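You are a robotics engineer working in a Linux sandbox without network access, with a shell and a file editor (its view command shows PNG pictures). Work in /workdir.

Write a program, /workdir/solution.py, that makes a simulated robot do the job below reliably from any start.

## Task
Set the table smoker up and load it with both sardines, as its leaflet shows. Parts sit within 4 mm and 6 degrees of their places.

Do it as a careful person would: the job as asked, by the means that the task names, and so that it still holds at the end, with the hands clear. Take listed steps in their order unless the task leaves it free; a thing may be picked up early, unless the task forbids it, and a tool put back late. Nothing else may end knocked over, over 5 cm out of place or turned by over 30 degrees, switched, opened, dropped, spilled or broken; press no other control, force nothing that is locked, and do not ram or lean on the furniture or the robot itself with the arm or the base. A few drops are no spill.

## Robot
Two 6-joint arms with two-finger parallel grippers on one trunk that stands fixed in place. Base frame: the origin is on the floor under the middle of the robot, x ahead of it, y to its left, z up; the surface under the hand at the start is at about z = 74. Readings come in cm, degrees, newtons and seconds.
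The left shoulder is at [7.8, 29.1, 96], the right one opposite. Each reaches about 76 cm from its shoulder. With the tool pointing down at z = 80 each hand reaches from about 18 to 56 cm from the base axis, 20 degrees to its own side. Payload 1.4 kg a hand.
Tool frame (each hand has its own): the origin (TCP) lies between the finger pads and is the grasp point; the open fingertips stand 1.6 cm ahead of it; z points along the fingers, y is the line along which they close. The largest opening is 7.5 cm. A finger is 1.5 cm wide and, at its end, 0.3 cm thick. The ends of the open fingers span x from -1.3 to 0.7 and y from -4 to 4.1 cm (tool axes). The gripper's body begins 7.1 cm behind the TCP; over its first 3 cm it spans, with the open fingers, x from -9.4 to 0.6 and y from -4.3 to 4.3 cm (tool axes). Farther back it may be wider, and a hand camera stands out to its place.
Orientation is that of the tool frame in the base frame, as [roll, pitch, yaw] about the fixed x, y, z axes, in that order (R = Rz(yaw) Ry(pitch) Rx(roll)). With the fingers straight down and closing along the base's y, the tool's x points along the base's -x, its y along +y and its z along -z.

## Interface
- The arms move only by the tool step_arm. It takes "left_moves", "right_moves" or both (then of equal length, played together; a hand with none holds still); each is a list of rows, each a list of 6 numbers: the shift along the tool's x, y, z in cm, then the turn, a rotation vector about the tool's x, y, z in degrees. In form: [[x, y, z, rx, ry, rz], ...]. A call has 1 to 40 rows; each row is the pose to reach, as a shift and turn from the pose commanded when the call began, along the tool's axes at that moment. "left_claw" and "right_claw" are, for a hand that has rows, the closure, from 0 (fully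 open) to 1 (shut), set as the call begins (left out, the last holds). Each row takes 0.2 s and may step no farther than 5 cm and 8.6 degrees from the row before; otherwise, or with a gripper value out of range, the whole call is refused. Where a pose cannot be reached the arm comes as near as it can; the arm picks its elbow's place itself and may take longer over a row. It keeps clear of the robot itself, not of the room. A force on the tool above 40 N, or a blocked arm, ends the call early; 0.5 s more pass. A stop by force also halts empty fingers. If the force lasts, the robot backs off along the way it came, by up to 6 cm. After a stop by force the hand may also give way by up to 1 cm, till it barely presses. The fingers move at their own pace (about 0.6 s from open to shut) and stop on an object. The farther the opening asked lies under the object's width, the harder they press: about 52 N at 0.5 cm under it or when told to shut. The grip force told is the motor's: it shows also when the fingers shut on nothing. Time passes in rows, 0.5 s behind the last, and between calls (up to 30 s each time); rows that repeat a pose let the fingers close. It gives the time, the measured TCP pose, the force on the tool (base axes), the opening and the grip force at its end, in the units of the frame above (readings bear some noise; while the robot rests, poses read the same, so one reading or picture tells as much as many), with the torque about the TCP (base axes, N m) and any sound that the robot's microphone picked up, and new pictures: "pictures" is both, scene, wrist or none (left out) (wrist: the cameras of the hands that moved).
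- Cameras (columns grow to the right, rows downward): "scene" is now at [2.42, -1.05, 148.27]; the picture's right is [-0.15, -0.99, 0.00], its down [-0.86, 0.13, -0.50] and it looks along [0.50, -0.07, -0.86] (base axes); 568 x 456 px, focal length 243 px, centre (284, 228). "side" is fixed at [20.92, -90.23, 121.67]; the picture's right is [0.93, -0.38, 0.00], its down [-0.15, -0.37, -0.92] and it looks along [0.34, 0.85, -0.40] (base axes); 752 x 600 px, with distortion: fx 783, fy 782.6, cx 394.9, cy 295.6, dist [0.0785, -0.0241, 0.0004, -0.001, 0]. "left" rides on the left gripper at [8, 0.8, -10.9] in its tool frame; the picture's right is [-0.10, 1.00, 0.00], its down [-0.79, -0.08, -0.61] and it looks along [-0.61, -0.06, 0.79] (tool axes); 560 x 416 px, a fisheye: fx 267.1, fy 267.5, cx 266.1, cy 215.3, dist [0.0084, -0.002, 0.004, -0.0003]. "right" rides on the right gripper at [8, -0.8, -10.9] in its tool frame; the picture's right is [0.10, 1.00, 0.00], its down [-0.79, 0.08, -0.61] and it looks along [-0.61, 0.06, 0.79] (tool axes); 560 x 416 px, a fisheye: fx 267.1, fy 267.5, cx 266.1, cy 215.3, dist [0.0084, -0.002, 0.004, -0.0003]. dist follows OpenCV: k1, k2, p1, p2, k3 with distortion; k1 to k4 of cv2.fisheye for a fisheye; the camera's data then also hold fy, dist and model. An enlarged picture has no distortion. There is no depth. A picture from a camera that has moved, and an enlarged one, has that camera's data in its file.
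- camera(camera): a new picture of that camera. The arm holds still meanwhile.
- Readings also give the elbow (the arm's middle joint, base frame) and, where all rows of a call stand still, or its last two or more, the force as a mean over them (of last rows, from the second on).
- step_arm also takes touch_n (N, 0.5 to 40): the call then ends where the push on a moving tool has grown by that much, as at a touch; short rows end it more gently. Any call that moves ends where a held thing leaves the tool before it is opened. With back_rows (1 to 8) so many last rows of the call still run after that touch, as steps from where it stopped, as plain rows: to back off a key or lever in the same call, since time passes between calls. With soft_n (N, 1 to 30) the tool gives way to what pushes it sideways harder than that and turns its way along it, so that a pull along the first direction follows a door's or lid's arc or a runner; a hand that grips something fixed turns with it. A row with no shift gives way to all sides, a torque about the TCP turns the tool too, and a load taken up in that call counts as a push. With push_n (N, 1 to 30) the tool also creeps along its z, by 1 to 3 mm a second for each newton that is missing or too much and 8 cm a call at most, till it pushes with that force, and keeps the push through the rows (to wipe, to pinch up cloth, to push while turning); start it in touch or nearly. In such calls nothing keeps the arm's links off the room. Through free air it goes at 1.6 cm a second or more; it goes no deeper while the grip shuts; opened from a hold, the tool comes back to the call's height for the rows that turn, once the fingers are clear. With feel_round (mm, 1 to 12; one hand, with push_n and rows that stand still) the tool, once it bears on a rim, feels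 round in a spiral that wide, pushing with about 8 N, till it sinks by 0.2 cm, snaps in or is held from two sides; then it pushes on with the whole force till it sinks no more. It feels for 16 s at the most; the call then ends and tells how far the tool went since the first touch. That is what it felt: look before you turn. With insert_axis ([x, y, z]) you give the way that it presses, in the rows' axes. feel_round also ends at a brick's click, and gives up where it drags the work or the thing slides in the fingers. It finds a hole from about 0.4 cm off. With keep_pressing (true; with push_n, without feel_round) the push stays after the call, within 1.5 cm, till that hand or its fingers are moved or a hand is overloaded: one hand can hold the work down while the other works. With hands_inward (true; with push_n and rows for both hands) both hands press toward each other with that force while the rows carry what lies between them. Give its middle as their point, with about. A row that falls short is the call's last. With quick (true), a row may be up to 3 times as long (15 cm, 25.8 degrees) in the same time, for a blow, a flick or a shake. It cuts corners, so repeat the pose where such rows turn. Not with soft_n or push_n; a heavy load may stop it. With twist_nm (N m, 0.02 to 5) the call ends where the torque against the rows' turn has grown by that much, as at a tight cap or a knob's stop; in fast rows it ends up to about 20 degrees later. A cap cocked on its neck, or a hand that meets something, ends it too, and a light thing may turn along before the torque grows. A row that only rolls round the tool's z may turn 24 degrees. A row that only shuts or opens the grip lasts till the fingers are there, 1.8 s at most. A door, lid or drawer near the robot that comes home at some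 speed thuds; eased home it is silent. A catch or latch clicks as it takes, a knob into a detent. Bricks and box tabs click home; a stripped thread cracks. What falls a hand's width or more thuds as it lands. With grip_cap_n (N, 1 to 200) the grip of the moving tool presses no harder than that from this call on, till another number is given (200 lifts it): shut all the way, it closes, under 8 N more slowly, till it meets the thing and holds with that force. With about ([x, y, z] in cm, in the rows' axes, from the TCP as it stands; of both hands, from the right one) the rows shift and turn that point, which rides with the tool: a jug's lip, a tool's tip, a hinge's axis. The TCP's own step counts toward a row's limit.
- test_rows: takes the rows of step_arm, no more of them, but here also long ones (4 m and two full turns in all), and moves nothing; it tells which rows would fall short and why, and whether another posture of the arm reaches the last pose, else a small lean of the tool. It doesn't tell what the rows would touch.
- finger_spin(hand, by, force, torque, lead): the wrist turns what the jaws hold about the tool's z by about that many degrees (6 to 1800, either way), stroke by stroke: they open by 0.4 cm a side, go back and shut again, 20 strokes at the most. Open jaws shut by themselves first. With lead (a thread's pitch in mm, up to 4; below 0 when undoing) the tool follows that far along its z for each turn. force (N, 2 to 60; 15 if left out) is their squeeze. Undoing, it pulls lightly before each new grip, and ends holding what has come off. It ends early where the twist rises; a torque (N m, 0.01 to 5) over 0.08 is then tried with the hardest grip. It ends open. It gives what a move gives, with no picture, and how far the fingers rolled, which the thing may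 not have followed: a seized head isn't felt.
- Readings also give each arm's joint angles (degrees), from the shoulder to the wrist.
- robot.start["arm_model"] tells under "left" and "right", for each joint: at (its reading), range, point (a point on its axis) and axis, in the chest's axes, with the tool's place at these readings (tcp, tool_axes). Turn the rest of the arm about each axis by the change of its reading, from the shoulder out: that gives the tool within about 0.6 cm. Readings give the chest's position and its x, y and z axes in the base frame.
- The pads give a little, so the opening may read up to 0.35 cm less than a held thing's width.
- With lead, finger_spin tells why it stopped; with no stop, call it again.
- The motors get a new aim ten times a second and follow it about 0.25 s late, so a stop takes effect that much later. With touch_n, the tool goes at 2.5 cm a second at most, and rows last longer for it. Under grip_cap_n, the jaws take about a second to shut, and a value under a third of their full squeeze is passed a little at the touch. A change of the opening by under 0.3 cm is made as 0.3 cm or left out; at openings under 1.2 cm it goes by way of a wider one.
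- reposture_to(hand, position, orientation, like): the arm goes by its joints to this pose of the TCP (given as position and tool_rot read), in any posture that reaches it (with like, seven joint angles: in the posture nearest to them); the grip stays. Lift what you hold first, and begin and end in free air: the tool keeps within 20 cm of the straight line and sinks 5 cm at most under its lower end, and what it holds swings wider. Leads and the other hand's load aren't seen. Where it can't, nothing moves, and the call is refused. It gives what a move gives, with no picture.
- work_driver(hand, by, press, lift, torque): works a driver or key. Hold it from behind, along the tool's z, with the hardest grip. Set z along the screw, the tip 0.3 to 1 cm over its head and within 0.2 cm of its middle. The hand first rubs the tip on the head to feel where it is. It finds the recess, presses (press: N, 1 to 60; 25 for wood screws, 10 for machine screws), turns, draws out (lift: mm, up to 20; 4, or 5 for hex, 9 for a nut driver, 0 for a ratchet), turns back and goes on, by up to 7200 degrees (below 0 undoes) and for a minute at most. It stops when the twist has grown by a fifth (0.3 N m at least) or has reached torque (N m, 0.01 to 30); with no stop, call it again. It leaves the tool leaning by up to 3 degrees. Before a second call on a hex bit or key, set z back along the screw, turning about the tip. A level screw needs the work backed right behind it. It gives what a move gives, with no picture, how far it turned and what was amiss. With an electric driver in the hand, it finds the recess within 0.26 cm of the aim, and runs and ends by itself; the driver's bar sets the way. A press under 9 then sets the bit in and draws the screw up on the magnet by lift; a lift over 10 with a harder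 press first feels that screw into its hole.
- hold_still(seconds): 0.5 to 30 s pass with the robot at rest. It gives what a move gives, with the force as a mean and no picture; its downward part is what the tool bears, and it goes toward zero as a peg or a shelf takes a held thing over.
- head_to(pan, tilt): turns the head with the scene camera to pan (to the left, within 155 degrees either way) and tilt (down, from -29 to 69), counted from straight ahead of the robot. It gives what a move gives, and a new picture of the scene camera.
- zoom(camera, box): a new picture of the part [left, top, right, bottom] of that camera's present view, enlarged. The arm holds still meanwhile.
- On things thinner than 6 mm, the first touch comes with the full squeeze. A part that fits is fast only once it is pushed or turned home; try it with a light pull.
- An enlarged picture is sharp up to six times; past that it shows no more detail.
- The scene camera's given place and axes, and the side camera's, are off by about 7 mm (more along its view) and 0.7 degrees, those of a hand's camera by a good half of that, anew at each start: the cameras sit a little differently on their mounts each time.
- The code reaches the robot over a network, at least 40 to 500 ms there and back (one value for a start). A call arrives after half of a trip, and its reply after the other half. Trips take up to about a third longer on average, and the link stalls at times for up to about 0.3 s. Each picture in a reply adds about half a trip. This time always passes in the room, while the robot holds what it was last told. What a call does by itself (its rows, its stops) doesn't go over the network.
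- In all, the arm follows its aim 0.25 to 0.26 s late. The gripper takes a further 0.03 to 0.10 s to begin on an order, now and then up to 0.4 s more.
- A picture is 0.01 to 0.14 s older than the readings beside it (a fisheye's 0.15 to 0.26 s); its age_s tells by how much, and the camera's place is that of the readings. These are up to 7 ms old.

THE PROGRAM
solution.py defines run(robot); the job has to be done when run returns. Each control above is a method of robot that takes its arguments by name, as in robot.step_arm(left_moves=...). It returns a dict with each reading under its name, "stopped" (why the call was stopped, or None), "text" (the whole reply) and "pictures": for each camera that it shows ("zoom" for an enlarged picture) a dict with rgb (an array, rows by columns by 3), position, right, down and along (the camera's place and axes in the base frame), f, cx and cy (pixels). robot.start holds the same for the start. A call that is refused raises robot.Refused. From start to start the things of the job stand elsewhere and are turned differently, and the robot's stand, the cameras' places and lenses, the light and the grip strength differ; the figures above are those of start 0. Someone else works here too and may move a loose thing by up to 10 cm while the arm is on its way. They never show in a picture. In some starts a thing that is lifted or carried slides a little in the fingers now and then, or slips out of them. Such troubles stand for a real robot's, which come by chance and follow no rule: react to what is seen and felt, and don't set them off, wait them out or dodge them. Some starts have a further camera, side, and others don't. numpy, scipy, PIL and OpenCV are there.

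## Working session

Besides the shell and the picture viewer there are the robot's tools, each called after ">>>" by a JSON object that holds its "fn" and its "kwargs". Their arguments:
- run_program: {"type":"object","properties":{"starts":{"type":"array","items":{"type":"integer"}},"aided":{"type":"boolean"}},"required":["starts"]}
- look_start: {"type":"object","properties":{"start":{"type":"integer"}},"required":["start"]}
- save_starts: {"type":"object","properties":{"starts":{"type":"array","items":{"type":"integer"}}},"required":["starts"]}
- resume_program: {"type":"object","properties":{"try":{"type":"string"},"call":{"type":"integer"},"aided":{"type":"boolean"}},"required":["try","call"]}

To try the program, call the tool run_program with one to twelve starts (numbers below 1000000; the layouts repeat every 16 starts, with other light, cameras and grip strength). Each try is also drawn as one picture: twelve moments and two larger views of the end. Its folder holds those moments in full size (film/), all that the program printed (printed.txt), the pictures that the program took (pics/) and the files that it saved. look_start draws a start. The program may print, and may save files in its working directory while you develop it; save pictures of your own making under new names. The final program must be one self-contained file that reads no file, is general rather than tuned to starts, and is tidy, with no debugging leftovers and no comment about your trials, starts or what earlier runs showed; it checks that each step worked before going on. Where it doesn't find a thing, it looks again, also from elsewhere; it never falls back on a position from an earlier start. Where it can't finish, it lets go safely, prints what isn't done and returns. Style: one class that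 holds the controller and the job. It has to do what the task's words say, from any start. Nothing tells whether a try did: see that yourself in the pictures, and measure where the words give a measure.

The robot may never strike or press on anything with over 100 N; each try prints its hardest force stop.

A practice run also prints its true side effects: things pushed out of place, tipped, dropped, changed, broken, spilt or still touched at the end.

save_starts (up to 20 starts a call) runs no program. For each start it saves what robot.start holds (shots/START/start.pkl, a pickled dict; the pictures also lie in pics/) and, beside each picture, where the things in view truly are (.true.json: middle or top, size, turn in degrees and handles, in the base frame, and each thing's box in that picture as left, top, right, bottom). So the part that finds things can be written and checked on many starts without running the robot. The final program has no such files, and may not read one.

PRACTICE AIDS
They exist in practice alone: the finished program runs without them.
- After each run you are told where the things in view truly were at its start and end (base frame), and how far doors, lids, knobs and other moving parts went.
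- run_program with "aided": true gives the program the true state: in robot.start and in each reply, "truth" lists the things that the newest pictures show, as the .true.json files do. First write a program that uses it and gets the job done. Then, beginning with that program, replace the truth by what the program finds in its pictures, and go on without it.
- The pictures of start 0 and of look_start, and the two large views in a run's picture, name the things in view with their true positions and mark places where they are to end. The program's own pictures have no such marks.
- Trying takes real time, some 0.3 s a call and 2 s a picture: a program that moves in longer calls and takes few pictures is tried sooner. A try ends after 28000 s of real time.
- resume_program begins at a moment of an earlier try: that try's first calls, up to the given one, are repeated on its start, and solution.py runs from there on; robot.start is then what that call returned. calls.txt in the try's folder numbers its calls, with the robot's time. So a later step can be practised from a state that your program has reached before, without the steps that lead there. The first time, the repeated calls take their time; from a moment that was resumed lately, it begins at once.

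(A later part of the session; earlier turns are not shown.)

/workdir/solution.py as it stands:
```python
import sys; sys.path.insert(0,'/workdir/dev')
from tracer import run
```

```bash
cd /workdir; cat src/p5_job.py
```

```text
# ---------------------------------------------------------------- the job

PARTS = ('stand', 'pan', 'lid', 'plate', 'burner', 'tray', 'sardine 1', 'sardine 2', 'rack', 'cup')
LEAST_SHARE = {'stand': .55, 'pan': .55, 'lid': .8, 'plate': .8, 'plate overturned': .64, 'burner': .72, 'tray': .75,
               'sardine': .68, 'rack': .6, 'cup': .6}
SQUEEZE, SMALL = {'sardine': 4, 'cup': 14}, ('sardine', 'cup')
HOVER, FISH_BED = 1, .4  # how high the stand is slid, and a fish lies above the foot of the tray or the rack
HAND_ERROR, LARGEST_HAND_ERROR = spread(.6, 3), 4
HALVES = [(19, 74, -8, 46), (19, 74, -48, 8)]
LOOKOUTS = [(hand, tool((x, side * y, 97), 180, lean), (x - 14, x + 20, side * y - 24, side * y + 24))
            for hand, side in zip(HANDS, (1, -1)) for x, y, lean in ((38, 20, 0), (50, 18, 20))]
PARKED = {'left': tool((28, 38, 97)), 'right': tool((28, -38, 97))}
WEIGHT = {'stand': 11, 'burner': 1.2, 'pan': 4.5, 'cup': .3, 'plate': 2.3, 'rack': 1, 'sardine': .3, 'lid': 4}
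GIVE = np.degrees(.01) / np.array([80, 80, 80, 10, 10, 10])  # degrees that a joint yields to one N cm
SAG, FRICTION = np.array([0, -.2, -.1, 0, 0, 0]), np.array([.38, 1.45, .95, .85, .8, .58])
STICTION = np.array([.08, .2, .28, .2, .1, .1])
JOINT_RANGE = np.array([[-140, -20, 19, -87.5, -87.5, -117.5], [140, 110, 170, 87.5, 87.5, 117.5]])
FINGERTIPS = np.array([(.1, 0, 1.2), (-2, 0, 1.2), (.1, 1.5, 1.2), (.1, -1.5, 1.2), (.1, 0, -.5)])
TURN_WEIGHT = 7  # the miss in cm that counts as much as a radian
RESTING_LEAD, LONGEST_LEAD = 7, 7.6  # an aim much farther ahead of the tool makes the arm count as blocked
SEARCH = ((0, 0), (0, 0), (.2, 0), (-.2, 0), (0, .2), (0, -.2), (0, 0))
ROUNDS, MOST_TROUBLES = 50, 10  # for the job, for one step
Hold = namedtuple('Hold', 'name hand grasp origin lag')


class SmokerJob:
    """Keeps a Kalman filter over the poses of cameras, hands and parts, steers the soft arms by it, and does the job.
    Any error or refusal ends an attempt at a step; the step is then planned anew from what the cameras show."""

    def __init__(self, robot):
        self.robot = robot
        self.parent, self.local, self.given = {}, {}, {}
        frames = ('scene', 'left', 'right', 'left camera', 'right camera') + PARTS
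        self.slot = {name: slice(6 * index, 6 * index + 6) for index, name in enumerate(frames)}
        self.covariance = np.zeros((6 * len(frames),) * 2)
        self.opening, self.command, self.lag, self.lag_covariance = {}, {}, {}, {}
        self.unsure, self.lost = set(), set(PARTS)
        self.done, self.flips, self.shunned, self.placings = [], [0, 180], [], dict.fromkeys(STEPS, 0)
        self.hold = self.scene = self.ground = self.attempt = None
        self.cup_upside_down = False
        self.note(robot.start)
        self.put('scene', None, EYE, spread((.7, .7, 1.2), .8))
        for hand in HANDS:
            self.put(hand, None, EYE, HAND_ERROR)
            self.put(hand + ' camera', hand, EYE, spread(.35, .4))
            self.given[hand + ' camera'] = inv(self.given[hand]) @ camera_pose(robot.start['pictures'][hand])
            self.command[hand] = self.given[hand]
            self.lag[hand] = np.c_[SAG, FRICTION]
            self.lag_covariance[hand] = np.array([np.diag([.6, .2 * friction]) ** 2 for friction in FRICTION])

    # ------------------------------------------------------------ where things are

    def put(self, name, parent, T, covariance):
        """Starts a frame afresh at T in its parent (None: the room)."""
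        self.parent[name], self.local[name] = parent, T
        self.covariance[self.slot[name]] = self.covariance[:, self.slot[name]] = 0
        self.doubt(name, covariance)

    def doubt(self, name, covariance):
        self.covariance[self.slot[name], self.slot[name]] += covariance

    def base(self, name):
        return self.world(self.parent[name]) @ self.given.get(name, EYE)

    def world(self, name):
        return EYE if name is None else self.base(name) @ self.local[name]

    def layout(self):
        return {name: self.world(name) for name in PARTS if name in self.local}

    def chain(self, name):
        """A frame and all that it rides on."""
        return [] if name is None else [name] + self.chain(self.parent.get(name))

    def holder(self, name):
        return next((link for link in self.chain(name) if link in HANDS), None)

    def group(self, name):
        """The parts that ride on a frame, with the frame itself if it is a part."""
        return [part for part in self.layout() if name in self.chain(part)]

    def relative(self, viewer, name):
        """A frame's pose as seen from another, and how nudges of all frames act on it."""
        T, effect = self.world(name), np.zeros((6, len(self.covariance)))
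        for sign, frame in ((1, name), (-1, viewer)):
            for link in self.chain(frame):
                effect[:, self.slot[link]] += sign * lever(T[:3, 3] - self.world(link)[:3, 3]) @ both(self.base(link))
        return inv(self.world(viewer)) @ T, both(self.world(viewer)).T @ effect

    def uncertainty(self, viewer, name):
        effect = self.relative(viewer, name)[1]
        return effect @ self.covariance @ effect.T

    def learn(self, viewer, name, information, pull):
        """Takes in evidence on the nudge of a frame's pose as seen from another."""
        effect = self.relative(viewer, name)[1]
        gain = self.covariance @ effect.T @ np.linalg.inv(np.eye(6) + information @ effect @ self.covariance @ effect.T)
        for frame in self.local:
            self.local[frame] = nudge(self.local[frame], gain[self.slot[frame]] @ pull)
        self.covariance -= gain @ information @ effect @ self.covariance
        self.covariance = (self.covariance + self.covariance.T) / 2

    def lay_flat(self, name, level):
        """Takes in that a part lies flat at this level in its parent."""
        T = self.local[name]
        information = np.diag([0, 0, 1 / .02, 1 / .002, 1 / .002, 0]) ** 2
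        self.learn(self.parent[name], name, information, information @ between(T, flat(*T[:2, 3], level, heading(T))))

    def leeway(self, name):
        """How a part may have moved unnoticed, as a covariance in its parent."""
        if name in HANDS:
            return spread(.3, .6)
        if self.parent[name] in HANDS:
            arm = lever(self.local[name][:3, 3])
            roll, swivel = 2 if kind(name) == 'sardine' else .3, .3 if self.opening[self.parent[name]] < 1 else 1.5
            return arm @ spread((.3, .02, .3), (roll, 3, swivel)) @ arm.T
        if name in self.unsure or (kind(name) == 'sardine' and self.parent[name] and name not in self.done):
            return spread(.3, (3, 3, 2))
        play = .2 if self.parent[name] else 1
        return spread((.4 * play, .4 * play, 0), (0, 0, 3 * play * (kind(name) not in ROUND)))

    # ------------------------------------------------------------ looking

    def note(self, reply):
        for hand in HANDS:
            if hand + '_position' in reply:
                axes = Rotation.from_euler('xyz', reply[hand + '_tool_rot'], degrees=True).as_matrix()
                T = pose(reply[hand + '_position'], axes)
                if hand in self.local:
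                    step = between(self.given[hand], T)
                    way, angle = np.linalg.norm(step[:3]), np.degrees(np.linalg.norm(step[3:]))
                    moved = min(1., 5 * way)
                    self.doubt(hand, spread(.05 * moved + .012 * way + .004 * angle,
                                            .15 * moved + .025 * way + .015 * angle))
                    for name in self.layout():
                        if self.parent[name] == hand:
                            self.doubt(name, .002 * moved * self.leeway(name))
                self.given[hand], self.opening[hand] = T, reply[hand + '_opening']
        return reply

    def observe(self, camera, picture, focus):
        """Fits all that a picture shows. Gives for each part in view how well it fits, 1 being enough. Those in focus
        are also searched for where they may have been moved to, and are noted as lost or as found."""
        eye, hand, edges = inv(self.world(camera)), camera.split()[0], with_edges(picture)
        shown = [name for name, T in self.layout().items()
                 if in_view(picture, apply(eye @ T, SKELETON[kind(name)])).mean() > .15]
        shown.sort(key=lambda name: np.linalg.norm((eye @ self.world(name))[:3, 3])
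                   + 50 * (name in focus) + 50 * (name in self.unsure))
        held = [name for name in shown if self.holder(name)]
        standing, shares = [name for name in shown if name not in held], {}
        if hand in HANDS:
            for name in held:
                shares[name] = self.fit(camera, edges, [name], [name] * (name in focus))
            if held:
                cover = [apply(self.relative(camera, name)[0], SKELETON[kind(name)]) for name in held]
                edges = with_edges(picture, np.vstack(cover))
            else:
                self.sight_fingers(hand, edges)
            steady = [name for name in standing if name not in self.unsure]
            if len(steady) > 1:
                self.fit(camera, edges, steady, [hand])
        for name in standing:
            suspects = [name, hand] if name in self.done and hand in HANDS else [name]
            shares[name] = self.fit(camera, edges, [name], suspects * (name in focus))
        if hand not in HANDS:
            for name in held:
                shares[name] = self.fit(camera, edges, [name], [self.holder(name), name] * (name in focus))
        for misled in (arm for arm in HANDS if np.linalg.norm(self.local[arm][:3, 3]) > LARGEST_HAND_ERROR):
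            self.put(misled, None, EYE, HAND_ERROR)
        shares = {name: share / self.least_share(name) for name, share in shares.items() if share is not None}
        self.lost |= {name for name in focus if shares.get(name, 1) < .65}
        self.lost -= {name for name in focus if shares.get(name, 0) > 1}
        return shares

    def least_share(self, name):
        return LEAST_SHARE[handled_as(name, self.world(name))]

    def fit(self, camera, picture, members, suspects):
        """Fits parts to a picture as one body and takes in the result. If they fit much better with the suspect
        frames shifted, those are taken to have moved. Gives the share of edges found, or None if too few show."""
        name, eye = members[0], inv(self.world(camera))
        blockers = [(gripper_shape(self.opening[hand]), eye @ self.world(hand), .15 if camera.startswith(hand) else .5)
                    for hand in HANDS]
        blockers += [(shape, eye @ T, .5) for hand in HANDS if not camera.startswith(hand)
                     for shape, T in arm_shapes(hand, self.world(hand))]
        blockers += [(SHAPES[kind(other)], eye @ T, .08) for other, T in self.layout().items() if other not in members]
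        shapes = [(SHAPES[kind(member)], self.relative(name, member)[0]) for member in members]
        T, effect = self.relative(camera, name)
        if kind(name) == 'sardine' and len(members) == 1:
            picture = with_edges(picture, picture['cover'], np.linalg.norm(T[:3, 3]))
        expected = effect @ self.covariance @ effect.T + spread(.05, .3)
        least = min(map(self.least_share, members))
        found, moved = match(picture, shapes, T, expected, blockers), 0
        if found.count < 30:
            return None
        if suspects and found.count > 60:
            effects = {frame: effect[:, self.slot[frame]] for frame in suspects}
            leeway = sum(effects[frame] @ self.leeway(frame) @ effects[frame].T for frame in suspects)
            has_slid = self.holder(name) and found.share < .5 * least
            enough = min(.9 * least, .6) if has_slid else .9 * least
            for scale, margin in ((1, .08), (12, .15)):
                if found.share < least or (scale == 1 and len(members) == 1 and name != 'rack'):
                    looser = match(picture, shapes, T, expected + scale * leeway, blockers)
                    better = looser.score * min(1, looser.count / found.count) > found.score + margin
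                    if better and looser.share > enough:
                        found, moved = looser, scale
        if found.share > .75 * least:
            for frame in suspects:
                self.doubt(frame, moved * self.leeway(frame))
            floor = spread((.03, .03, .3), .25) if camera == 'scene' else spread(.02, .12)
            floor = spread(.12, .5) if len(members) > 1 else floor
            self.learn(camera, name, *tempered(found, floor))
        if members == ['cup'] and name in self.unsure and found.share > least:
            self.orient_cup(faces_as_taken(picture, found.pose, blockers))
        return found.share if found.count > 60 else None

    def orient_cup(self, as_taken):
        """On its side, the cup's frame points to its top; standing, it points up even if the cup is upside down."""
        if as_taken is not None:
            on_side = tilt(self.world('cup')) > TOPPLED
            self.cup_upside_down = not (as_taken or on_side)
            if on_side and not as_taken:
                self.local['cup'] = self.local['cup'] @ CUP_OVER

    def sight_fingers(self, hand, picture):
        camera = hand + ' camera'
        fingers = [(fingers_shape(self.opening[hand]), EYE)]
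        found = match(picture, fingers, self.relative(camera, hand)[0], self.uncertainty(camera, hand))
        if found.share > .5:
            self.learn(camera, hand, *tempered(found, spread(.05, .5)))

    def look(self, hand, *focus):
        return self.observe(hand + ' camera', self.robot.camera(camera=hand)['pictures'][hand], focus)

    def enlarge(self, points):
        """A picture of these points of the room from the scene camera."""
        pixels = project(self.scene, apply(inv(self.world('scene')), points))
        size = np.array(self.scene['rgb'].shape[1::-1])
        low, high = np.clip(pixels.min(0), 0, size - 30), np.clip(pixels.max(0) + 1, 30, size)
        return self.robot.zoom(camera='scene', box=[int(edge) for edge in np.r_[low, high]])['pictures']['zoom']

    def close_up(self, parts):
        points = np.vstack([apply(T, SKELETON[kind(name)]) for name, T in parts])
        return self.enlarge(np.vstack([points + shift for shift in mirrored([(3, 3, 0)])]))

    def inspect(self, *focus):
        """Looks at these parts closely with the scene camera."""
        return self.observe('scene', self.close_up([(name, self.world(name)) for name in focus]), focus)

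    def overview(self, region):
        return self.enlarge([(x, y, TABLE) for x in region[:2] for y in region[2:]])

    def viewpoints(self):
        """A camera and its pictures of regions of the table: first from the head, then from the free hands."""
        yield 'scene', [(self.overview(region), region) for region in HALVES]
        for hand, place, region in LOOKOUTS:
            if not self.group(hand):
< truncated lines 260-644 >
...ld(hand), pace=.6)
                watch()
            self.steer(name, foot, lambda: above(hover), watch, .55 * clearance)
            self.lower(name, foot, above, max(gate - 1, level), .65 * clearance)
            watch()
            if heights().max() > max(gate - .45, deep_enough):
                return False
            return gate - 1 < level or self.lower(name, foot, above, level, .65 * clearance) < level + 1

        if from_afar:
            self.travel(hand, above(gates[0] + 3) @ inv(self.local[name]))
            watch()
            self.move(hand, above(gates[0] + 1.6) @ inv(self.local[name]), pace=1)
        watch()
        for attempt, shift in enumerate(SEARCH):
            ahead = [gate for gate in gates if gate < heights().max() + .45] or gates[-1:]
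            shift = np.multiply(shift, heights().max() > deep_enough)
            if all(passes(gate, level) for gate, level in zip(ahead, [*np.add(ahead[1:], .8), bottom])):
                if self.is_near(name, foot.mean(0)[None], above(0), .18 + .03 * attempt):
                    break
        if heights().max() > 2:
            raise RuntimeError(f'the {name} does not go into its seat')
        self.placings[name] += 1
        self.let_go(support)

    def put_down(self, goal):
        """Stands the load on the table."""
        name, hand = self.hold[:2]
        self.travel(hand, flat(z=4) @ goal @ inv(self.local[name]))
        for height in (2, 1):
            self.look(hand, name)
            self.inspect(name)
            self.move(hand, flat(z=height) @ goal @ inv(self.local[name]), pace=1)
        self.lower(name, FOOT[kind(name)], lambda height: flat(z=height) @ goal, -.1, .4)
        self.let_go()

    def release(self):
        """Lowers the load, if there still is one, till it stands on something, and lets go."""
        hand, start = self.hold.hand, self.world(self.hold.hand)
        try:
            if self.group(hand) and not self.is_gripping():
                self.drop()
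            elif self.group(hand) and self.hold.name != 'stand':
                self.lower(hand, FINGERTIPS, lambda height: flat(z=height - 8) @ start, 0, 1)
        finally:
            self.let_go()

    def drop(self):
        """Takes the load to have slipped out and fallen."""
        name = self.hold.name
        T = fallen(kind(name), self.world(name), others(self.layout(), *self.group(name)))
        self.put(name, None, T, spread((1, 1, .4), 4))
        self.unsure.add(name)
        self.lost.add(name)

    def let_go(self, support=None):
        """Takes all push out of the hand, opens it, draws it up clear of the part and looks how that lies.
        The lag that was learnt while dragging the stand is forgotten."""
        (name, hand, grasp, _, lag), self.hold = self.hold, None
        if self.parent[name] == hand:
            T, rocks = self.relative(support, name)[0], kind(name) in ROUND
            doubt = self.uncertainty(support, name) + spread(.12, 3 if rocks else 1.2)
            self.put(name, support, at_rest(T) if rocks else T, doubt)
            if name == 'cup' and self.cup_upside_down:
                self.orient_cup(False)
        self.unsure.update(self.group(name))
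        try:
            self.relax(hand, lag if name == 'stand' else self.lag[hand])
        finally:
            self.grip(hand, min(max(grasp.opening, self.opening[hand] + .6), 7.5))
        self.change_load(hand, name)
        from_below = grasp.pose[2, 2] > .3
        away = -self.world(hand)[:3, 2] if from_below else np.array([0, 0, 1])
        self.move(hand, *(pose(way * away) @ self.world(hand) for way in (2.5, 5.5)), pace=1.2)
        self.look(hand, name)

    def can_carry_off(self):
        """Whether the load is held and nothing is in its way upward."""
        name, hand = self.hold[:2]
        swept = apply(self.world(name), SKELETON[kind(name)]) + np.arange(1, 9, .25)[:, None, None] * [0, 0, 1]
        free = room(swept, others(self.layout(), *self.group(name))).min() > .15
        return free and name != 'stand' and self.parent[name] == hand and self.is_gripping()

    # ------------------------------------------------------------ the steps

    def arrange(self):
        """One move toward a stand that the arms reach well: a slide, held by its ring just off the table, or else a
        neighbour put aside. Tells whether there was one to make."""
        layout = self.layout()
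        cost, route = best_slide(layout, self.done, self.ground, self.flips)
        neighbour = cost > CRAMPED and clearing(layout, self.done, self.ground, self.flips, cost)
        if neighbour:
            self.shift(*neighbour)
            return True
        hand, grasp, route = stroke(layout, self.done, route, self.shunned)
        if route:
            self.lift('stand', hand, grasp, HOVER)
            lead = np.zeros(2)
            for goal in route + route[-1:]:
                self.move(hand, flat(*lead, HOVER) @ goal @ grasp.pose, pace=.8)
                self.watch_load(closely=True)
                lead = np.clip(lead + .5 * (goal - self.world('stand'))[:2, 3], -1, 1)
            self.lower(hand, FINGERTIPS, lambda height: flat(z=height) @ route[-1] @ grasp.pose, -.2, 1)
            self.let_go()
        return bool(route)

    def shift(self, name, plan):
        if plan.cost == np.inf:
            raise RuntimeError(f'no hand can move the {name}')
        self.lift(name, plan.hand, plan.grasp)
        self.put_down(plan.goal)

    def drag(self, name, lane):
        """Drags a fish that lies too cramped on the rack for the usual grasps into a lane."""
        costs = access('sardine askew', self.world(name), others(self.layout(), name), 1, self.shunned)
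        if costs.min() == np.inf:
            raise RuntimeError(f'no hand reaches the {name}')
        h, index = np.unravel_index(costs.argmin(), costs.shape)
        self.lift(name, HANDS[h], GRASPS['sardine askew'][index], .3)
        T = self.world(name)
        goal = lane @ inv(flat(*T[:2, 3], lane[2, 3], heading(T))) @ self.world(HANDS[h])
        self.move(HANDS[h], goal, pace=.4)
        self.steer(HANDS[h], FINGERTIPS, lambda: goal, self.watch_load, .15)
        self.let_go('pan')

    def step(self, name):
        """Takes a part to its seat, or makes a move that has to come before that."""
        layout, what = self.layout(), kind(name)
        if what in (*ROUND, 'plate') and tilt(layout[name]) > TOPPLED or name == 'cup' and self.cup_upside_down:
            return self.shift(name, righting(name, layout, self.ground, self.shunned))
        on_rack = what == 'sardine' and 'rack' in self.underneath(layout[name])
        if on_rack and crowding(what, layout[name], others(layout, name)).min() == np.inf:
            lanes = [seat_pose(fish, layout, flip) for fish in ('sardine 1', 'sardine 2') for flip in (0, 180)]
            lane = min(lanes, key=lambda lane: np.abs(lane - layout[name]).sum())
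            if np.abs(self.miss(name, FOOT[what], lane) @ lane[:3, 1]).max() > .55:
                return self.drag(name, lane)
            layout[name] = lane  # so near it, the fingers find room as they do in it
        if name == 'sardine 1' and self.is_far(name) and 'sardine 2' not in self.done:
            self.flips = list(outlook(layout, self.done, layout['stand'][None], [0, 180])[1])
        goal, from_afar = seat_pose(name, layout, self.flips[0] * (what == 'sardine')), self.is_far(name)
        plan = transfer(name, layout, goal, rise(name), self.ground, self.shunned)
        may_arrange = name == 'pan' or name == 'burner' and plan.cost > 2
        if from_afar and self.parent[name] is None and may_arrange and self.arrange():
            return
        if from_afar and plan.cost > DETOUR + 1:
            first = stopover(name, layout, goal, self.ground, self.shunned)
            if first.cost + TOLL < plan.cost:
                return self.shift(name, first)
        if not from_afar and plan.cost == np.inf:
            plan = transfer(name, {**layout, name: self.nearest_seat(name)}, goal, 0, self.ground, self.shunned)
        if plan.cost == np.inf:
            raise RuntimeError(f'no hand reaches the {name} and its seat')
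        self.lift(name, plan.hand, plan.grasp, 3.5 if from_afar else .5)
        self.seat(inv(layout[SEATS[what].support]) @ plan.goal, from_afar)

    def is_far(self, name):
        sideways, _, _, angle = self.offset(name)
        return sideways > 1.6 or angle > 15

    def nearest_seat(self, name):
        seats = [seat_pose(name, self.layout(), flip) for flip in (self.flips if kind(name) == 'sardine' else (0, 180))]
        return min(seats, key=lambda T: abs(heading(inv(T) @ self.world(name))))

    def offset(self, name):
        """How far a part is from its seat: sideways, in height, in tilt and in heading."""
        T = inv(self.nearest_seat(name)) @ self.world(name)
        return np.linalg.norm(T[:2, 3]), abs(T[2, 3]), tilt(T), abs(heading(T)) * (kind(name) not in ROUND)

    def seated(self, name):
        sideways = min(.2 + .04 * self.placings[name], .39)
        if name in self.done:
            sideways = sideways + .07 if kind(name) == 'sardine' else .45
        in_place = (np.array(self.offset(name)) < (sideways, SEATS[kind(name)].slack, 5.5, 4.5)).all()
        return in_place and not (name == 'cup' and self.cup_upside_down)

    def still_seated(self, name):
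        """A part that seems to have left its seat is looked at anew: as lying flat, then as lying in any way."""
        for askew in (set(), {name}):
            if self.seated(name):
                if name in self.unsure:
                    self.settle(name, SEATS[kind(name)].height, SEATS[kind(name)].slack)
                return True
            self.unsure |= askew
            self.doubt(name, 25 * self.leeway(name))
            self.inspect(*self.chain(name))
        return False

    def locate(self):
        """Checks where the parts are that nothing covers, and searches for those that are not there."""
        if self.scene is None:
            self.scene = self.note(self.robot.head_to(pan=0, tilt=56))['pictures']['scene']
            self.given['scene'] = camera_pose(self.scene)
        else:
            fits = [self.observe('scene', self.overview(region), []) for region in HALVES]
            for name in filter(self.is_exposed, self.layout()):
                if name in self.lost | self.unsure or max(shares.get(name, 0) for shares in fits) < 1:
                    fit = self.inspect(*self.chain(name)).get(name)
                    if fit is not None and fit < 1 and name in set(self.done) - self.unsure:
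                        self.unsure.add(name)
                        fit = self.inspect(*self.chain(name)).get(name)
                    if fit is not None:
                        (self.lost.add if fit < (.7 if self.parent[name] else 1) else self.lost.discard)(name)
            self.lost = set(filter(self.is_exposed, self.lost))
        if self.lost:
            self.find()
            for hand in HANDS:
                self.park(hand)

    def is_exposed(self, name):
        covered = name in self.done and name != 'pan' and kind(name) != kind(max(self.done, key=STEPS.index))
        return not covered and not self.holder(name)

    def take_stock(self):
        """Frees the hands and takes them out of the way, looks where everything is, and judges what is done."""
        if self.hold and not self.can_carry_off():
            self.release()
        for hand in HANDS:
            self.park(hand)
        self.locate()
        if self.hold:
            name, hand, grasp, origin, _ = self.hold
            grasp = grasp._replace(pose=inv(self.local[name]))
            self.put_down(resting_place(name, self.layout(), self.ground, hand, grasp, origin))
            return self.take_stock()
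        if self.ground is None:
            self.ground = known_table(self.layout())
        self.done = [name for name in self.done if not self.is_exposed(name) or self.still_seated(name)]
        for name in self.to_do()[:1]:
            support, level, _, _, slack, _ = SEATS[kind(name)]
            if name in self.unsure and self.offset(name)[0] < 1.6:
                if self.parent[name] != support:
                    self.put(name, support, self.relative(support, name)[0], self.uncertainty(support, name))
                self.settle(name, level, slack)
                wire_mistaken = name == 'rack' and name not in self.unsure and self.offset(name)[0] > .5
                if wire_mistaken:
                    seat = inv(self.world(support)) @ self.nearest_seat(name)
                    self.put(name, support, seat, spread((.2, .2, .02), (.1, .1, 1)))
                self.inspect(*self.chain(name))
            if self.parent[name] == support and name not in self.unsure | self.lost and self.seated(name):
                self.done.append(name)
        for name in self.unsure & {name for name in PARTS if self.parent[name] is None}:
            beds = self.underneath(self.world(name), name) & {'tray', 'rack'}
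            self.settle(name, max([TABLE] + [self.world(bed)[2, 3] + FISH_BED for bed in beds]), .6)

    def settle(self, name, level, slack):
        """Takes a part that was let go as lying flat at this level, if it looks so."""
        foot = FOOT[kind(name)]
        heights = apply(self.local[name], foot)[:, 2] - foot[:, 2] - level
        is_flat = tilt(self.local[name]) < 4.5 if kind(name) in ROUND else np.ptp(heights) < .55
        if is_flat and abs(heights.mean()) < slack:
            self.lay_flat(name, level)
            self.unsure.discard(name)

    def to_do(self):
        return [name for name in STEPS if name not in self.done]

    def give_up(self):
        """Puts down what is held where it came from, takes the hands away and tells what is not done."""
        actions = [lambda: self.hold and self.can_carry_off() and self.put_down(self.hold.origin),
                   lambda: self.hold and self.release()]
        for action in actions + [lambda hand=hand: self.park(hand) for hand in HANDS]:
            try:
                action()
            except Exception as trouble:
                print(trouble)
        print('Not done:', ', '.join(self.to_do()) or 'the last check')

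    def run(self):
        troubles = Counter()
        for _ in range(ROUNDS):
            try:
                self.attempt = None
                self.take_stock()
                if not self.to_do():
                    return print('The smoker is set up and loaded.')
                self.step(self.to_do()[0])
            except Exception as trouble:
                print(trouble)
                self.shunned += [(hand, self.world(hand)) for hand in HANDS] + [self.attempt] * bool(self.attempt)
                troubles[len(self.done)] += 1
                if troubles[len(self.done)] == MOST_TROUBLES:
                    break
        self.give_up()


def run(robot):
    SmokerJob(robot).run()
```

```bash
cd /workdir; cp solution_037_ok.py solution.py; sed -n 256,470p src/p5_job.py
```

```text
        """A camera and its pictures of regions of the table: first from the head, then from the free hands."""
        yield 'scene', [(self.overview(region), region) for region in HALVES]
        for hand, place, region in LOOKOUTS:
            if not self.group(hand):
                self.park(HANDS[hand == 'left'])
                self.travel(hand, place)
                picture = self.robot.camera(camera=hand)['pictures'][hand]
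                self.observe(hand + ' camera', picture, [])
                yield hand + ' camera', [(picture, region)]

    def find(self):
        """Searches for the lost parts, each with what it bears."""
        for camera, pictures in self.viewpoints():
            eye = self.world(camera)
            views = [(with_edges(picture), *from_above(picture, eye, region), region) for picture, region in pictures]
            for search_for in (self.find_on_top, self.find_flat, self.find_tumbled):
                for name in PARTS:
                    if name in self.lost and not self.holder(name):
                        search_for(name, camera, eye, views)
            if all(map(self.holder, self.lost)):
                return
        if self.lost != {'tray'} or self.ground is None:
            raise RuntimeError('not found: ' + ', '.join(sorted(self.lost)))

    def members(self, name):
        members = [(SHAPES[kind(part)], self.relative(name, part)[0]) for part in self.group(name)]
        return members or [(SHAPES[kind(name)], EYE)]

    def offers(self, name, eye, views, stances, loose, things=()):
        """Likely poses of a part as seen from eye, the best first, each with the picture that shows it. Stances are
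        its poses before it is turned about the upright and shifted along the table. Edges of things don't count."""
        what, members, least, found = kind(name), self.members(name), LEAST_SHARE[kind(name)] - .1, []
        known = [(SHAPES[other], inv(eye) @ T) for other, T in things]
        for (picture, view, above, region), stance in itertools.product(views, stances):
            step, yaws = .4 if what in HEADINGS else .8, range(0, 360 if tilt(stance) else HEADINGS.get(what, 180), 5)
            for place in candidates(view, above, region, [(shape, stance @ T) for shape, T in members], step, yaws):
                T = inv(eye) @ place @ stance
                ray = np.r_[T[:3, 3], 0, 0, 0] / np.linalg.norm(T[:3, 3])
                covariance = turned(loose + spread(.3, .3), inv(eye)) + 3 * loose[2, 2] * np.outer(ray, ray)
                fit = match(picture, members, T, covariance, [(*thing, .08) for thing in known])
                share = fit.share
                if known and share > least:
                    share -= .7 * borrowed(picture, members, fit.pose, known)
                found += [(share, fit.pose, picture)] * bool(share > least)
        return [offer for _, *offer in sorted(found, key=lambda entry: -entry[0])]

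    def underneath(self, T, *ignored):
        """The parts that are known to stand where T is."""
        return {name for name, place in self.layout().items()
                if not (self.holder(name) or name in self.lost or name in ignored)
                and (np.abs(apply(inv(place), T[:3, 3])[:2]) < HALF_SIZE[kind(name)] + .5).all()}

    def find_flat(self, name, camera, eye, views):
        """Searches for a part lying flat on the table, or a fish on the tray."""
        what, group = kind(name), self.group(name)
        loose = spread((.5, .5, .05), (.3, .3, 3 * (what not in ROUND)))
        for seen, picture in self.offers(name, eye, views, [flat(z=TABLE)], loose):
            eye = self.world(camera)
            T = eye @ seen
            covered = self.underneath(T, *group)
            if covered - ({'tray'} if what == 'sardine' else set()):
                continue
            level = TABLE + FISH_BED * bool(covered)
            place = T[:2, 3] + (eye[:2, 3] - T[:2, 3]) * (level - T[2, 3]) / (eye[2, 3] - T[2, 3])
            T = flat(*place, level, heading(T))
            if len(group) > 1 and abs(heading(inv(self.world(name)) @ T)) > 90:
                T = T @ flat(yaw=180)
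            picture = self.close_up([(name, T)]) if camera == 'scene' else picture
            if what == 'sardine':
                edges, wide = with_edges(picture), turned(4 * loose, inv(eye))
                fits = [match(edges, self.members(name), inv(eye) @ T @ flat(yaw=flip), wide) for flip in (0, 180)]
                T = eye @ max(fits, key=lambda fit: fit.score).pose
            doubt = spread((.7, .7, .03), (.1, .1, 3 * (what not in ROUND)))
            if self.confirm(name, camera, picture, flat(*T[:2, 3], level, heading(T)), doubt, False):
                return

    def find_on_top(self, name, camera, eye, views):
        """Searches for a part that was last known on top of other things, lying near there."""
        if name in self.local and self.world(name)[2, 3] > TABLE + 2:
            self.find_near(name, camera, eye, views, [flat(z=self.world(name)[2, 3])], 10)

    def find_tumbled(self, name, camera, eye, views):
        """Searches for a part that was let go or seated, lying in any way on the table or in the pan."""
        if name in self.unsure or self.parent.get(name):
            levels = [TABLE + .5] + [self.world('pan')[2, 3] + 2.5] * ('pan' in self.done)
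            stances = [flat(z=level) @ T for level in levels for T in tumbles(kind(name))]
            self.find_near(name, camera, eye, views, stances, 26)

    def find_near(self, name, camera, eye, views, stances, reach):
        last, things = self.world(name)[:2, 3], self.around(name)
        loose = spread((.5, .5, 1.2), (7, 7, 3))
        low, high = np.repeat(last - reach, 2), np.repeat(last + reach, 2)
        views = [(*view, np.clip(region, low, high)) for *view, region in views]
        views = [view for view in views if np.diff(view[-1])[::2].min() > 2]
        for seen, picture in self.offers(name, eye, views, stances, loose, things):
            T = self.world(camera) @ seen
            if beyond(T[:3, 3], self.ground) < 10 and could_rest(kind(name), T, things):
                picture = self.close_up([(name, T)]) if camera == 'scene' else picture
                if self.confirm(name, camera, picture, T, loose, True):
                    return

    def around(self, name):
        """The other things that are known to stand on the table."""
        return others(self.layout(), *self.group(name), *self.lost, *filter(self.holder, self.layout()))

    def confirm(self, name, camera, picture, T, covariance, unsure):
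        """Takes a part to be at T if the picture bears that out."""
        before, was_unsure = (self.parent.get(name), self.local.get(name)), set(self.unsure)
        self.put(name, None, T, covariance)
        (self.unsure.add if unsure else self.unsure.discard)(name)
        shares = self.observe(camera, picture, [name])
        if max(shares.get(part, 0) for part in self.group(name)) > 1:
            self.lost -= set(self.group(name))
            return True
        if before[1] is None:
            del self.local[name], self.parent[name]
        else:
            self.put(name, *before, covariance)
        self.unsure = was_unsure
        return False

    # ------------------------------------------------------------ moving

    def sag(self, hand, q):
        """How far the joints yield to the load at these angles."""
        if self.hold is None or self.parent[self.hold.name] != hand:
            return np.zeros(6)
        heights = [(forward(hand, q + step) @ self.local[self.hold.name])[2, 3]
                   for step in np.vstack([np.zeros(6), np.eye(6)])]
        return -WEIGHT[kind(self.hold.name)] * GIVE * np.degrees(np.array(heights[1:]) - heights[0])

    def drive(self, hand, route):
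        """Leads the joints along a route of readings. Each joint's aim is set beyond its goal by its sag and its
        friction; both are learnt from where the moves end. A long lead is eased off at the end, as friction holds."""
        start, aim = joints(hand, self.given[hand])[:6], joints(hand, self.command[hand])[:6]
        lag, aims, way, last = self.lag[hand], [], np.zeros(6), start.copy()
        for q in route:
            moving = np.abs(q - last) > .03
            way[moving], last[moving] = np.sign(q - last)[moving], q[moving]
            lead = lag[:, 0] + way * lag[:, 1] - self.sag(hand, q)
            step = between(forward(hand, q), forward(hand, q + lead))
            length = max(np.linalg.norm(step[:3]), .7 * np.degrees(np.linalg.norm(step[3:])))
            aim = np.where((way != 0) | (len(route) > 6), q + lead * min(1, LONGEST_LEAD / length), aim)
            aims.append(aim)
        self.send(hand, aims + [aim, aim - .8 * way * lag[:, 1]] * int(length > RESTING_LEAD))
        end = joints(hand, self.given[hand])[:6]
        far, short = np.abs(end - start)[1:4].sum(), aim - end + self.sag(hand, end)
        for j, covariance in enumerate(self.lag_covariance[hand]):
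            covariance += np.diag([.05 + (.012 if j in (1, 2, 3) else .004) * far, .01 + .002 * far]) ** 2
            if way[j]:
                seen = np.array([1, way[j]])
                gain = covariance @ seen / (seen @ covariance @ seen + STICTION[j] ** 2)
                lag[j] += gain * (short[j] - seen @ lag[j])
                covariance -= np.outer(gain, seen @ covariance)
        lag[:, 1] = np.clip(lag[:, 1], .55 * FRICTION, 1.6 * FRICTION)

    def send(self, hand, aims):
        """Commands these joint angles one after another, in rows short enough."""
        poses = [self.command[hand]]
        for aim in aims:
            start, step = poses[-1], between(poses[-1], forward(hand, np.clip(aim, *JOINT_RANGE)))
            count = int(max(np.linalg.norm(step[:3]) / 4.5, np.degrees(np.linalg.norm(step[3:])) / 8)) + 1
            poses += [nudge(start, step * (index + 1) / count) for index in range(count)]
        poses = poses[1:] + poses[-1:]
        for first in range(0, len(poses), 40):
            steps = [between(EYE, inv(self.command[hand]) @ T) for T in poses[first:first + 40]]
            rows = [[float(value) for value in np.r_[step[:3], np.degrees(step[3:])]] for step in steps]
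            reply = self.note(self.robot.step_arm(**{hand + '_moves': rows}))
            self.command[hand] = poses[first:first + 40][-1]
            if reply['stopped']:
                self.command[hand] = self.given[hand]
                self.lag_covariance[hand][:, 0, 0] += 1
                if 'left the tool' in reply['stopped'] and self.group(hand):
                    self.drop()
                raise RuntimeError(f"the {hand} hand was stopped: {reply['stopped']}")

    def grip(self, hand, opening, squeeze=200):
        rows = [[0.] * 6] * (10 if squeeze < 200 else 4)
        closure = float(np.clip(1 - opening / 7.5, 0, 1))
        self.note(self.robot.step_arm(**{hand + '_moves': rows, hand + '_claw': closure}, grip_cap_n=squeeze))

    def move(self, hand, *goals, pace=2.0):
        """Takes the true tool through these poses, easing in and out of each."""
        route, start = [], self.world(hand)
        for goal in goals:
            route += [within_reach(hand, T @ inv(self.local[hand])) for T in eased(start, goal, pace)]
            start = goal
        self.drive(hand, route)

    def travel(self, hand, goal):
        """Goes up, across just high enough to clear everything, and down to goal."""
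        start, load = self.world(hand), self.group(hand)
        carried = [apply(inv(start) @ self.world(name), SKELETON[kind(name)]) for name in load]
        points = np.vstack([hull(self.opening[hand])] + carried)
        across = np.array(eased(flat(z=-start[2, 3]) @ start, flat(z=-goal[2, 3]) @ goal, 2))
        swept, things = apply(across, points), others(self.layout(), *load)
        strays = [apply(self.world(part), SKELETON[kind(part)])[:, 2].max() - TABLE
                  for name in self.lost - set(load) for part in self.group(name)]
        unknown = max(strays + [TALLEST])
        if load and not strays:
            unknown *= beyond(swept, self.ground) > 2
        berth = 2.2 + 2 * np.sqrt(self.uncertainty(None, hand)[2, 2])
        height = max(min(start[2, 3], goal[2, 3]), TABLE + berth - (swept[..., 2] - unknown).min())
        while room(swept + [0, 0, height], things).min() < berth:
            height += .5
        self.move(hand, *(flat(z=max(0, height - T[2, 3])) @ T for T in (start, goal)), goal, pace=2.0 if load else 3.0)

    def park(self, hand):
        """Takes a hand out of the way. The last bit goes by reposture_to, after which its command is known for sure."""
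        if self.command[hand] is not PARKED[hand]:
            if self.scene is not None:
                self.travel(hand, PARKED[hand])
            position = PARKED[hand][:3, 3].tolist()
            orientation = Rotation.from_matrix(PARKED[hand][:3, :3]).as_euler('xyz', degrees=True).tolist()
            self.note(self.robot.reposture_to(hand=hand, position=position, orientation=orientation))
```

```bash
cd /workdir; sed -n 470,648p src/p5_job.py
```

```text
            self.note(self.robot.reposture_to(hand=hand, position=position, orientation=orientation))
            self.command[hand], self.lag[hand][:, 0] = PARKED[hand], SAG

    def miss(self, frame, points, goal):
        """How far points of a frame are from where they would be with the frame at goal."""
        return apply(goal, points) - apply(self.world(frame), points)

    def is_near(self, frame, points, goal, sideways, height=np.inf):
        shifts = self.miss(frame, points, goal)
        level = abs(shifts[:, 2].mean()) < height and np.ptp(shifts[:, 2]) < 2.6 * height
        return np.linalg.norm(shifts[:, :2], axis=1).max() < sideways and level

    def trim(self, frame, points, goal, upright_weight):
        """Shifts points of a hand or its load toward goal by a small step, turning only the joints that are worth
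        their stiction. Tells whether the points followed."""
        hand, shifts, weights = self.holder(frame), self.miss(frame, points, goal), np.array([1, 1, upright_weight])
        riding = apply(inv(self.given[hand]) @ self.world(frame), points)
        q = joints(hand, self.given[hand])[:6]
        now, *stepped = (forward(hand, q + step) for step in np.vstack([np.zeros(6), .01 * np.eye(6)]))
        effects = [np.r_[((apply(T, riding) - apply(now, riding)) * weights).ravel(), TURN_WEIGHT * between(now, T)[3:]]
                   for T in stepped]
        slope = np.vstack([np.transpose(effects) / .01, .04 * np.eye(6)])
        wanted = np.r_[(shifts * weights).ravel(), TURN_WEIGHT * between(self.world(frame), goal)[3:], np.zeros(6)]
        plans = []
        for used in map(np.array, itertools.product((False, True), repeat=6)):
            if used.any():
                step = np.zeros(6)
                step[used] = np.linalg.lstsq(slope[:, used], wanted, rcond=None)[0]
                excess = (np.abs(np.clip(q + step, *(JOINT_RANGE + [[1.5], [-1.5]])) - q - step)[used] ** 2).sum()
                sticking = .5 * ((slope * STICTION)[:, used] ** 2).sum()
                plans.append((((slope @ step - wanted) ** 2).sum() + sticking + excess, step))
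        step = min(plans, key=lambda plan: plan[0])[1]
        self.drive(hand, [q + step * share for share in (.3, .7, 1)])
        return (slope @ step) @ slope @ (joints(hand, self.given[hand])[:6] - q) > .2 * ((slope @ step) ** 2).sum()

    def steer(self, frame, points, goal, watch, sideways):
        """Brings points of a hand or its load to goal() by the arm's readings, till watch() no longer shows a miss.
        Where they don't follow, it stops pushing."""
        hand, stalls = self.holder(frame), 0
        for _ in range(3):
            for _ in range(7):
                if self.is_near(frame, points, goal(), sideways, .3) or stalls == 3:
                    break
                if not stalls:
                    lag = self.lag[hand].copy()
                stalls = 0 if self.trim(frame, points, goal(), sideways / .3) else stalls + 1
            if stalls == 3:
                self.relax(hand, lag)
            watch()
            if self.is_near(frame, points, goal(), 1.3 * sideways, .4) or stalls == 3:
                break
        if not self.is_near(frame, points, goal(), 1, 1):
            raise RuntimeError(f'the {hand} hand does not get where it should')

    def relax(self, hand, lag):
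        """Takes the push out of a hand that has met something, and goes back to the lag known before that."""
        self.lag[hand], q = lag, joints(hand, self.given[hand])[:6]
        self.send(hand, [q + lag[:, 0] - self.sag(hand, q)])

    def lower(self, frame, points, above, level, sideways):
        """Lowers points of a hand or its load bit by bit to above(level), keeping them in line. Contact ends it."""
        hand = self.holder(frame)
        aim, waited, stalls = np.inf, 0, 0
        while True:
            height = -self.miss(frame, points, above(0))[:, 2].mean()
            in_line = self.is_near(frame, points, above(0), sideways) or waited == 2
            stalls = (stalls + 1) * (height > aim + .25)
            if not stalls:
                lag = self.lag[hand].copy()
            if height < level + .15 or stalls == 3 or (in_line and height > aim + .7):
                self.lag[hand] = lag
                return height
            if in_line or aim == np.inf:
                aim = min(aim, height)
                aim -= np.clip(aim - level, .3, .6) * in_line
            waited = (waited + 1) * (not in_line)
            self.trim(frame, points, above(aim), .6)

    # ------------------------------------------------------------ handling

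    def pick(self, name, hand, grasp):
        """Shuts the hand on a part, watching all the way down that the part stays where it was."""
        what, planned = kind(name), self.world(name)

        def above(height):
            return flat(z=height) @ self.world(name) @ grasp.pose

        def watch():
            self.look(hand, name)
            if name in self.lost or np.linalg.norm(self.miss(name, SKELETON[what], planned), axis=1).max() > 3:
                raise RuntimeError(f'the {name} is not where it was')

        def highest(opening, gap):
            """The height from which on down the hand comes nearer than gap to other things."""
            heights = np.arange(0, 18, .2)
            gaps = room(apply(above(0), hull(opening)) + heights[:, None, None] * [0, 0, 1], things).min(1)
            return heights[gaps < gap].max(initial=0)

        wide, things = min(grasp.opening + 1, 7.5), others(self.layout(), name)
        opening = wide if (room(apply(above(0), hull(wide)), things) > BERTH + .15).all() else grasp.opening
        top = max(grasp.depth - .3, highest(opening, .45))
        first = max(7, top + 3, highest(max(opening, self.opening[hand]), 2) + 1)
        self.attempt = hand, above(0)
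        self.travel(hand, above(first))
        self.grip(hand, opening)
        watch()
        for height in np.linspace(first, top + 1.3, 2 + int((first - top) / 7))[1:]:
            self.move(hand, above(height), pace=1.2)
            watch()
        for _ in range(3):
            self.steer(hand, FINGERTIPS, lambda: above(top + .8), watch, .2)
            if self.lower(hand, FINGERTIPS, above, .05, .22) < .45:
                break
        else:
            raise RuntimeError(f'the fingers do not get round the {name}')
        watch()
        self.hold = Hold(name, hand, grasp, self.world(name), self.lag[hand].copy())
        self.grip(hand, 0, SQUEEZE.get(what, 200))
        if not self.is_gripping():
            raise RuntimeError(f'the fingers shut to {self.opening[hand]} cm on the {name}')

    def is_gripping(self):
        width = self.hold.grasp.width
        return max(width - .7, .1) < self.opening[self.hold.hand] < width + .4

    def lift(self, name, hand, grasp, height=3.5):
        """Picks a part and takes it up; between the pads it is squared up."""
        self.pick(name, hand, grasp)
        step, square = between(EYE, inv(grasp.pose) @ self.relative(name, hand)[0]), grasp.width < 1
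        T = inv(grasp.pose @ nudge(EYE, step * [1, 0, 1, kind(name) == 'sardine', 1, not square]))
        arm, roll = lever(T[:3, 3]), 2 if kind(name) in ('pan', 'sardine') else .7
        self.put(name, hand, T, arm @ spread((.15, .05, .15), (roll, 2, .6 if square else 2)) @ arm.T)
        self.unsure.discard(name)
        self.change_load(hand, name)
        self.move(hand, flat(z=height) @ self.world(hand), pace=height / 4)
        self.watch_load()

    def change_load(self, hand, name):
        """Notes that an arm bends differently as it takes up a part or is rid of it."""
        self.lag_covariance[hand][1:5, 0, 0] += .1
        self.doubt(hand, min(WEIGHT[kind(name)] / 4, 1) * self.leeway(hand))

    def watch_load(self, support=None, closely=False):
        """Looks at the load and at what it is to stand on. A small load, easily hidden, is told by its width."""
        name, hand = self.hold[:2]
        self.look(hand, name, *self.chain(support))
        if not self.is_gripping() or (name in self.lost and kind(name) not in SMALL):
            raise RuntimeError(f'the {name} is not in the hand as it was')
        if support or closely:
            self.inspect(name, *self.chain(support))
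        self.lost.discard(name)
        if support in self.lost:
            raise RuntimeError(f'the {support} is not where it was')

    def seat(self, place, from_afar):
        """Takes the load to its place in its support, lining it up above each narrow passage on the way.
        Where it catches, it is drawn up and tried again a little to one side."""
        name, hand = self.hold[:2]
        what = kind(name)
        (support, _, gates, clearance, _, bias), foot, shift = SEATS[what], FOOT[what], (0, 0)
        bottom, deep_enough = (0, .7 * gates[-1]) if gates[-1] else (.12, 1.2)

        def above(height):
            return flat(-bias, 0, height) @ self.world(support) @ place @ flat(*shift)

        def watch():
            self.watch_load(support)

        def heights():
            return -self.miss(name, foot, above(0))[:, 2]

        def passes(gate, level):
            hover = gate + (1 if gate else .6)
            if heights().min() < hover - 1:
                self.move(hand, flat(z=hover - heights().min()) @ self.world(hand), pace=.6)
                watch()
            self.steer(name, foot, lambda: above(hover), watch, .55 * clearance)
            self.lower(name, foot, above, max(gate - 1, level), .65 * clearance)
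            watch()
```

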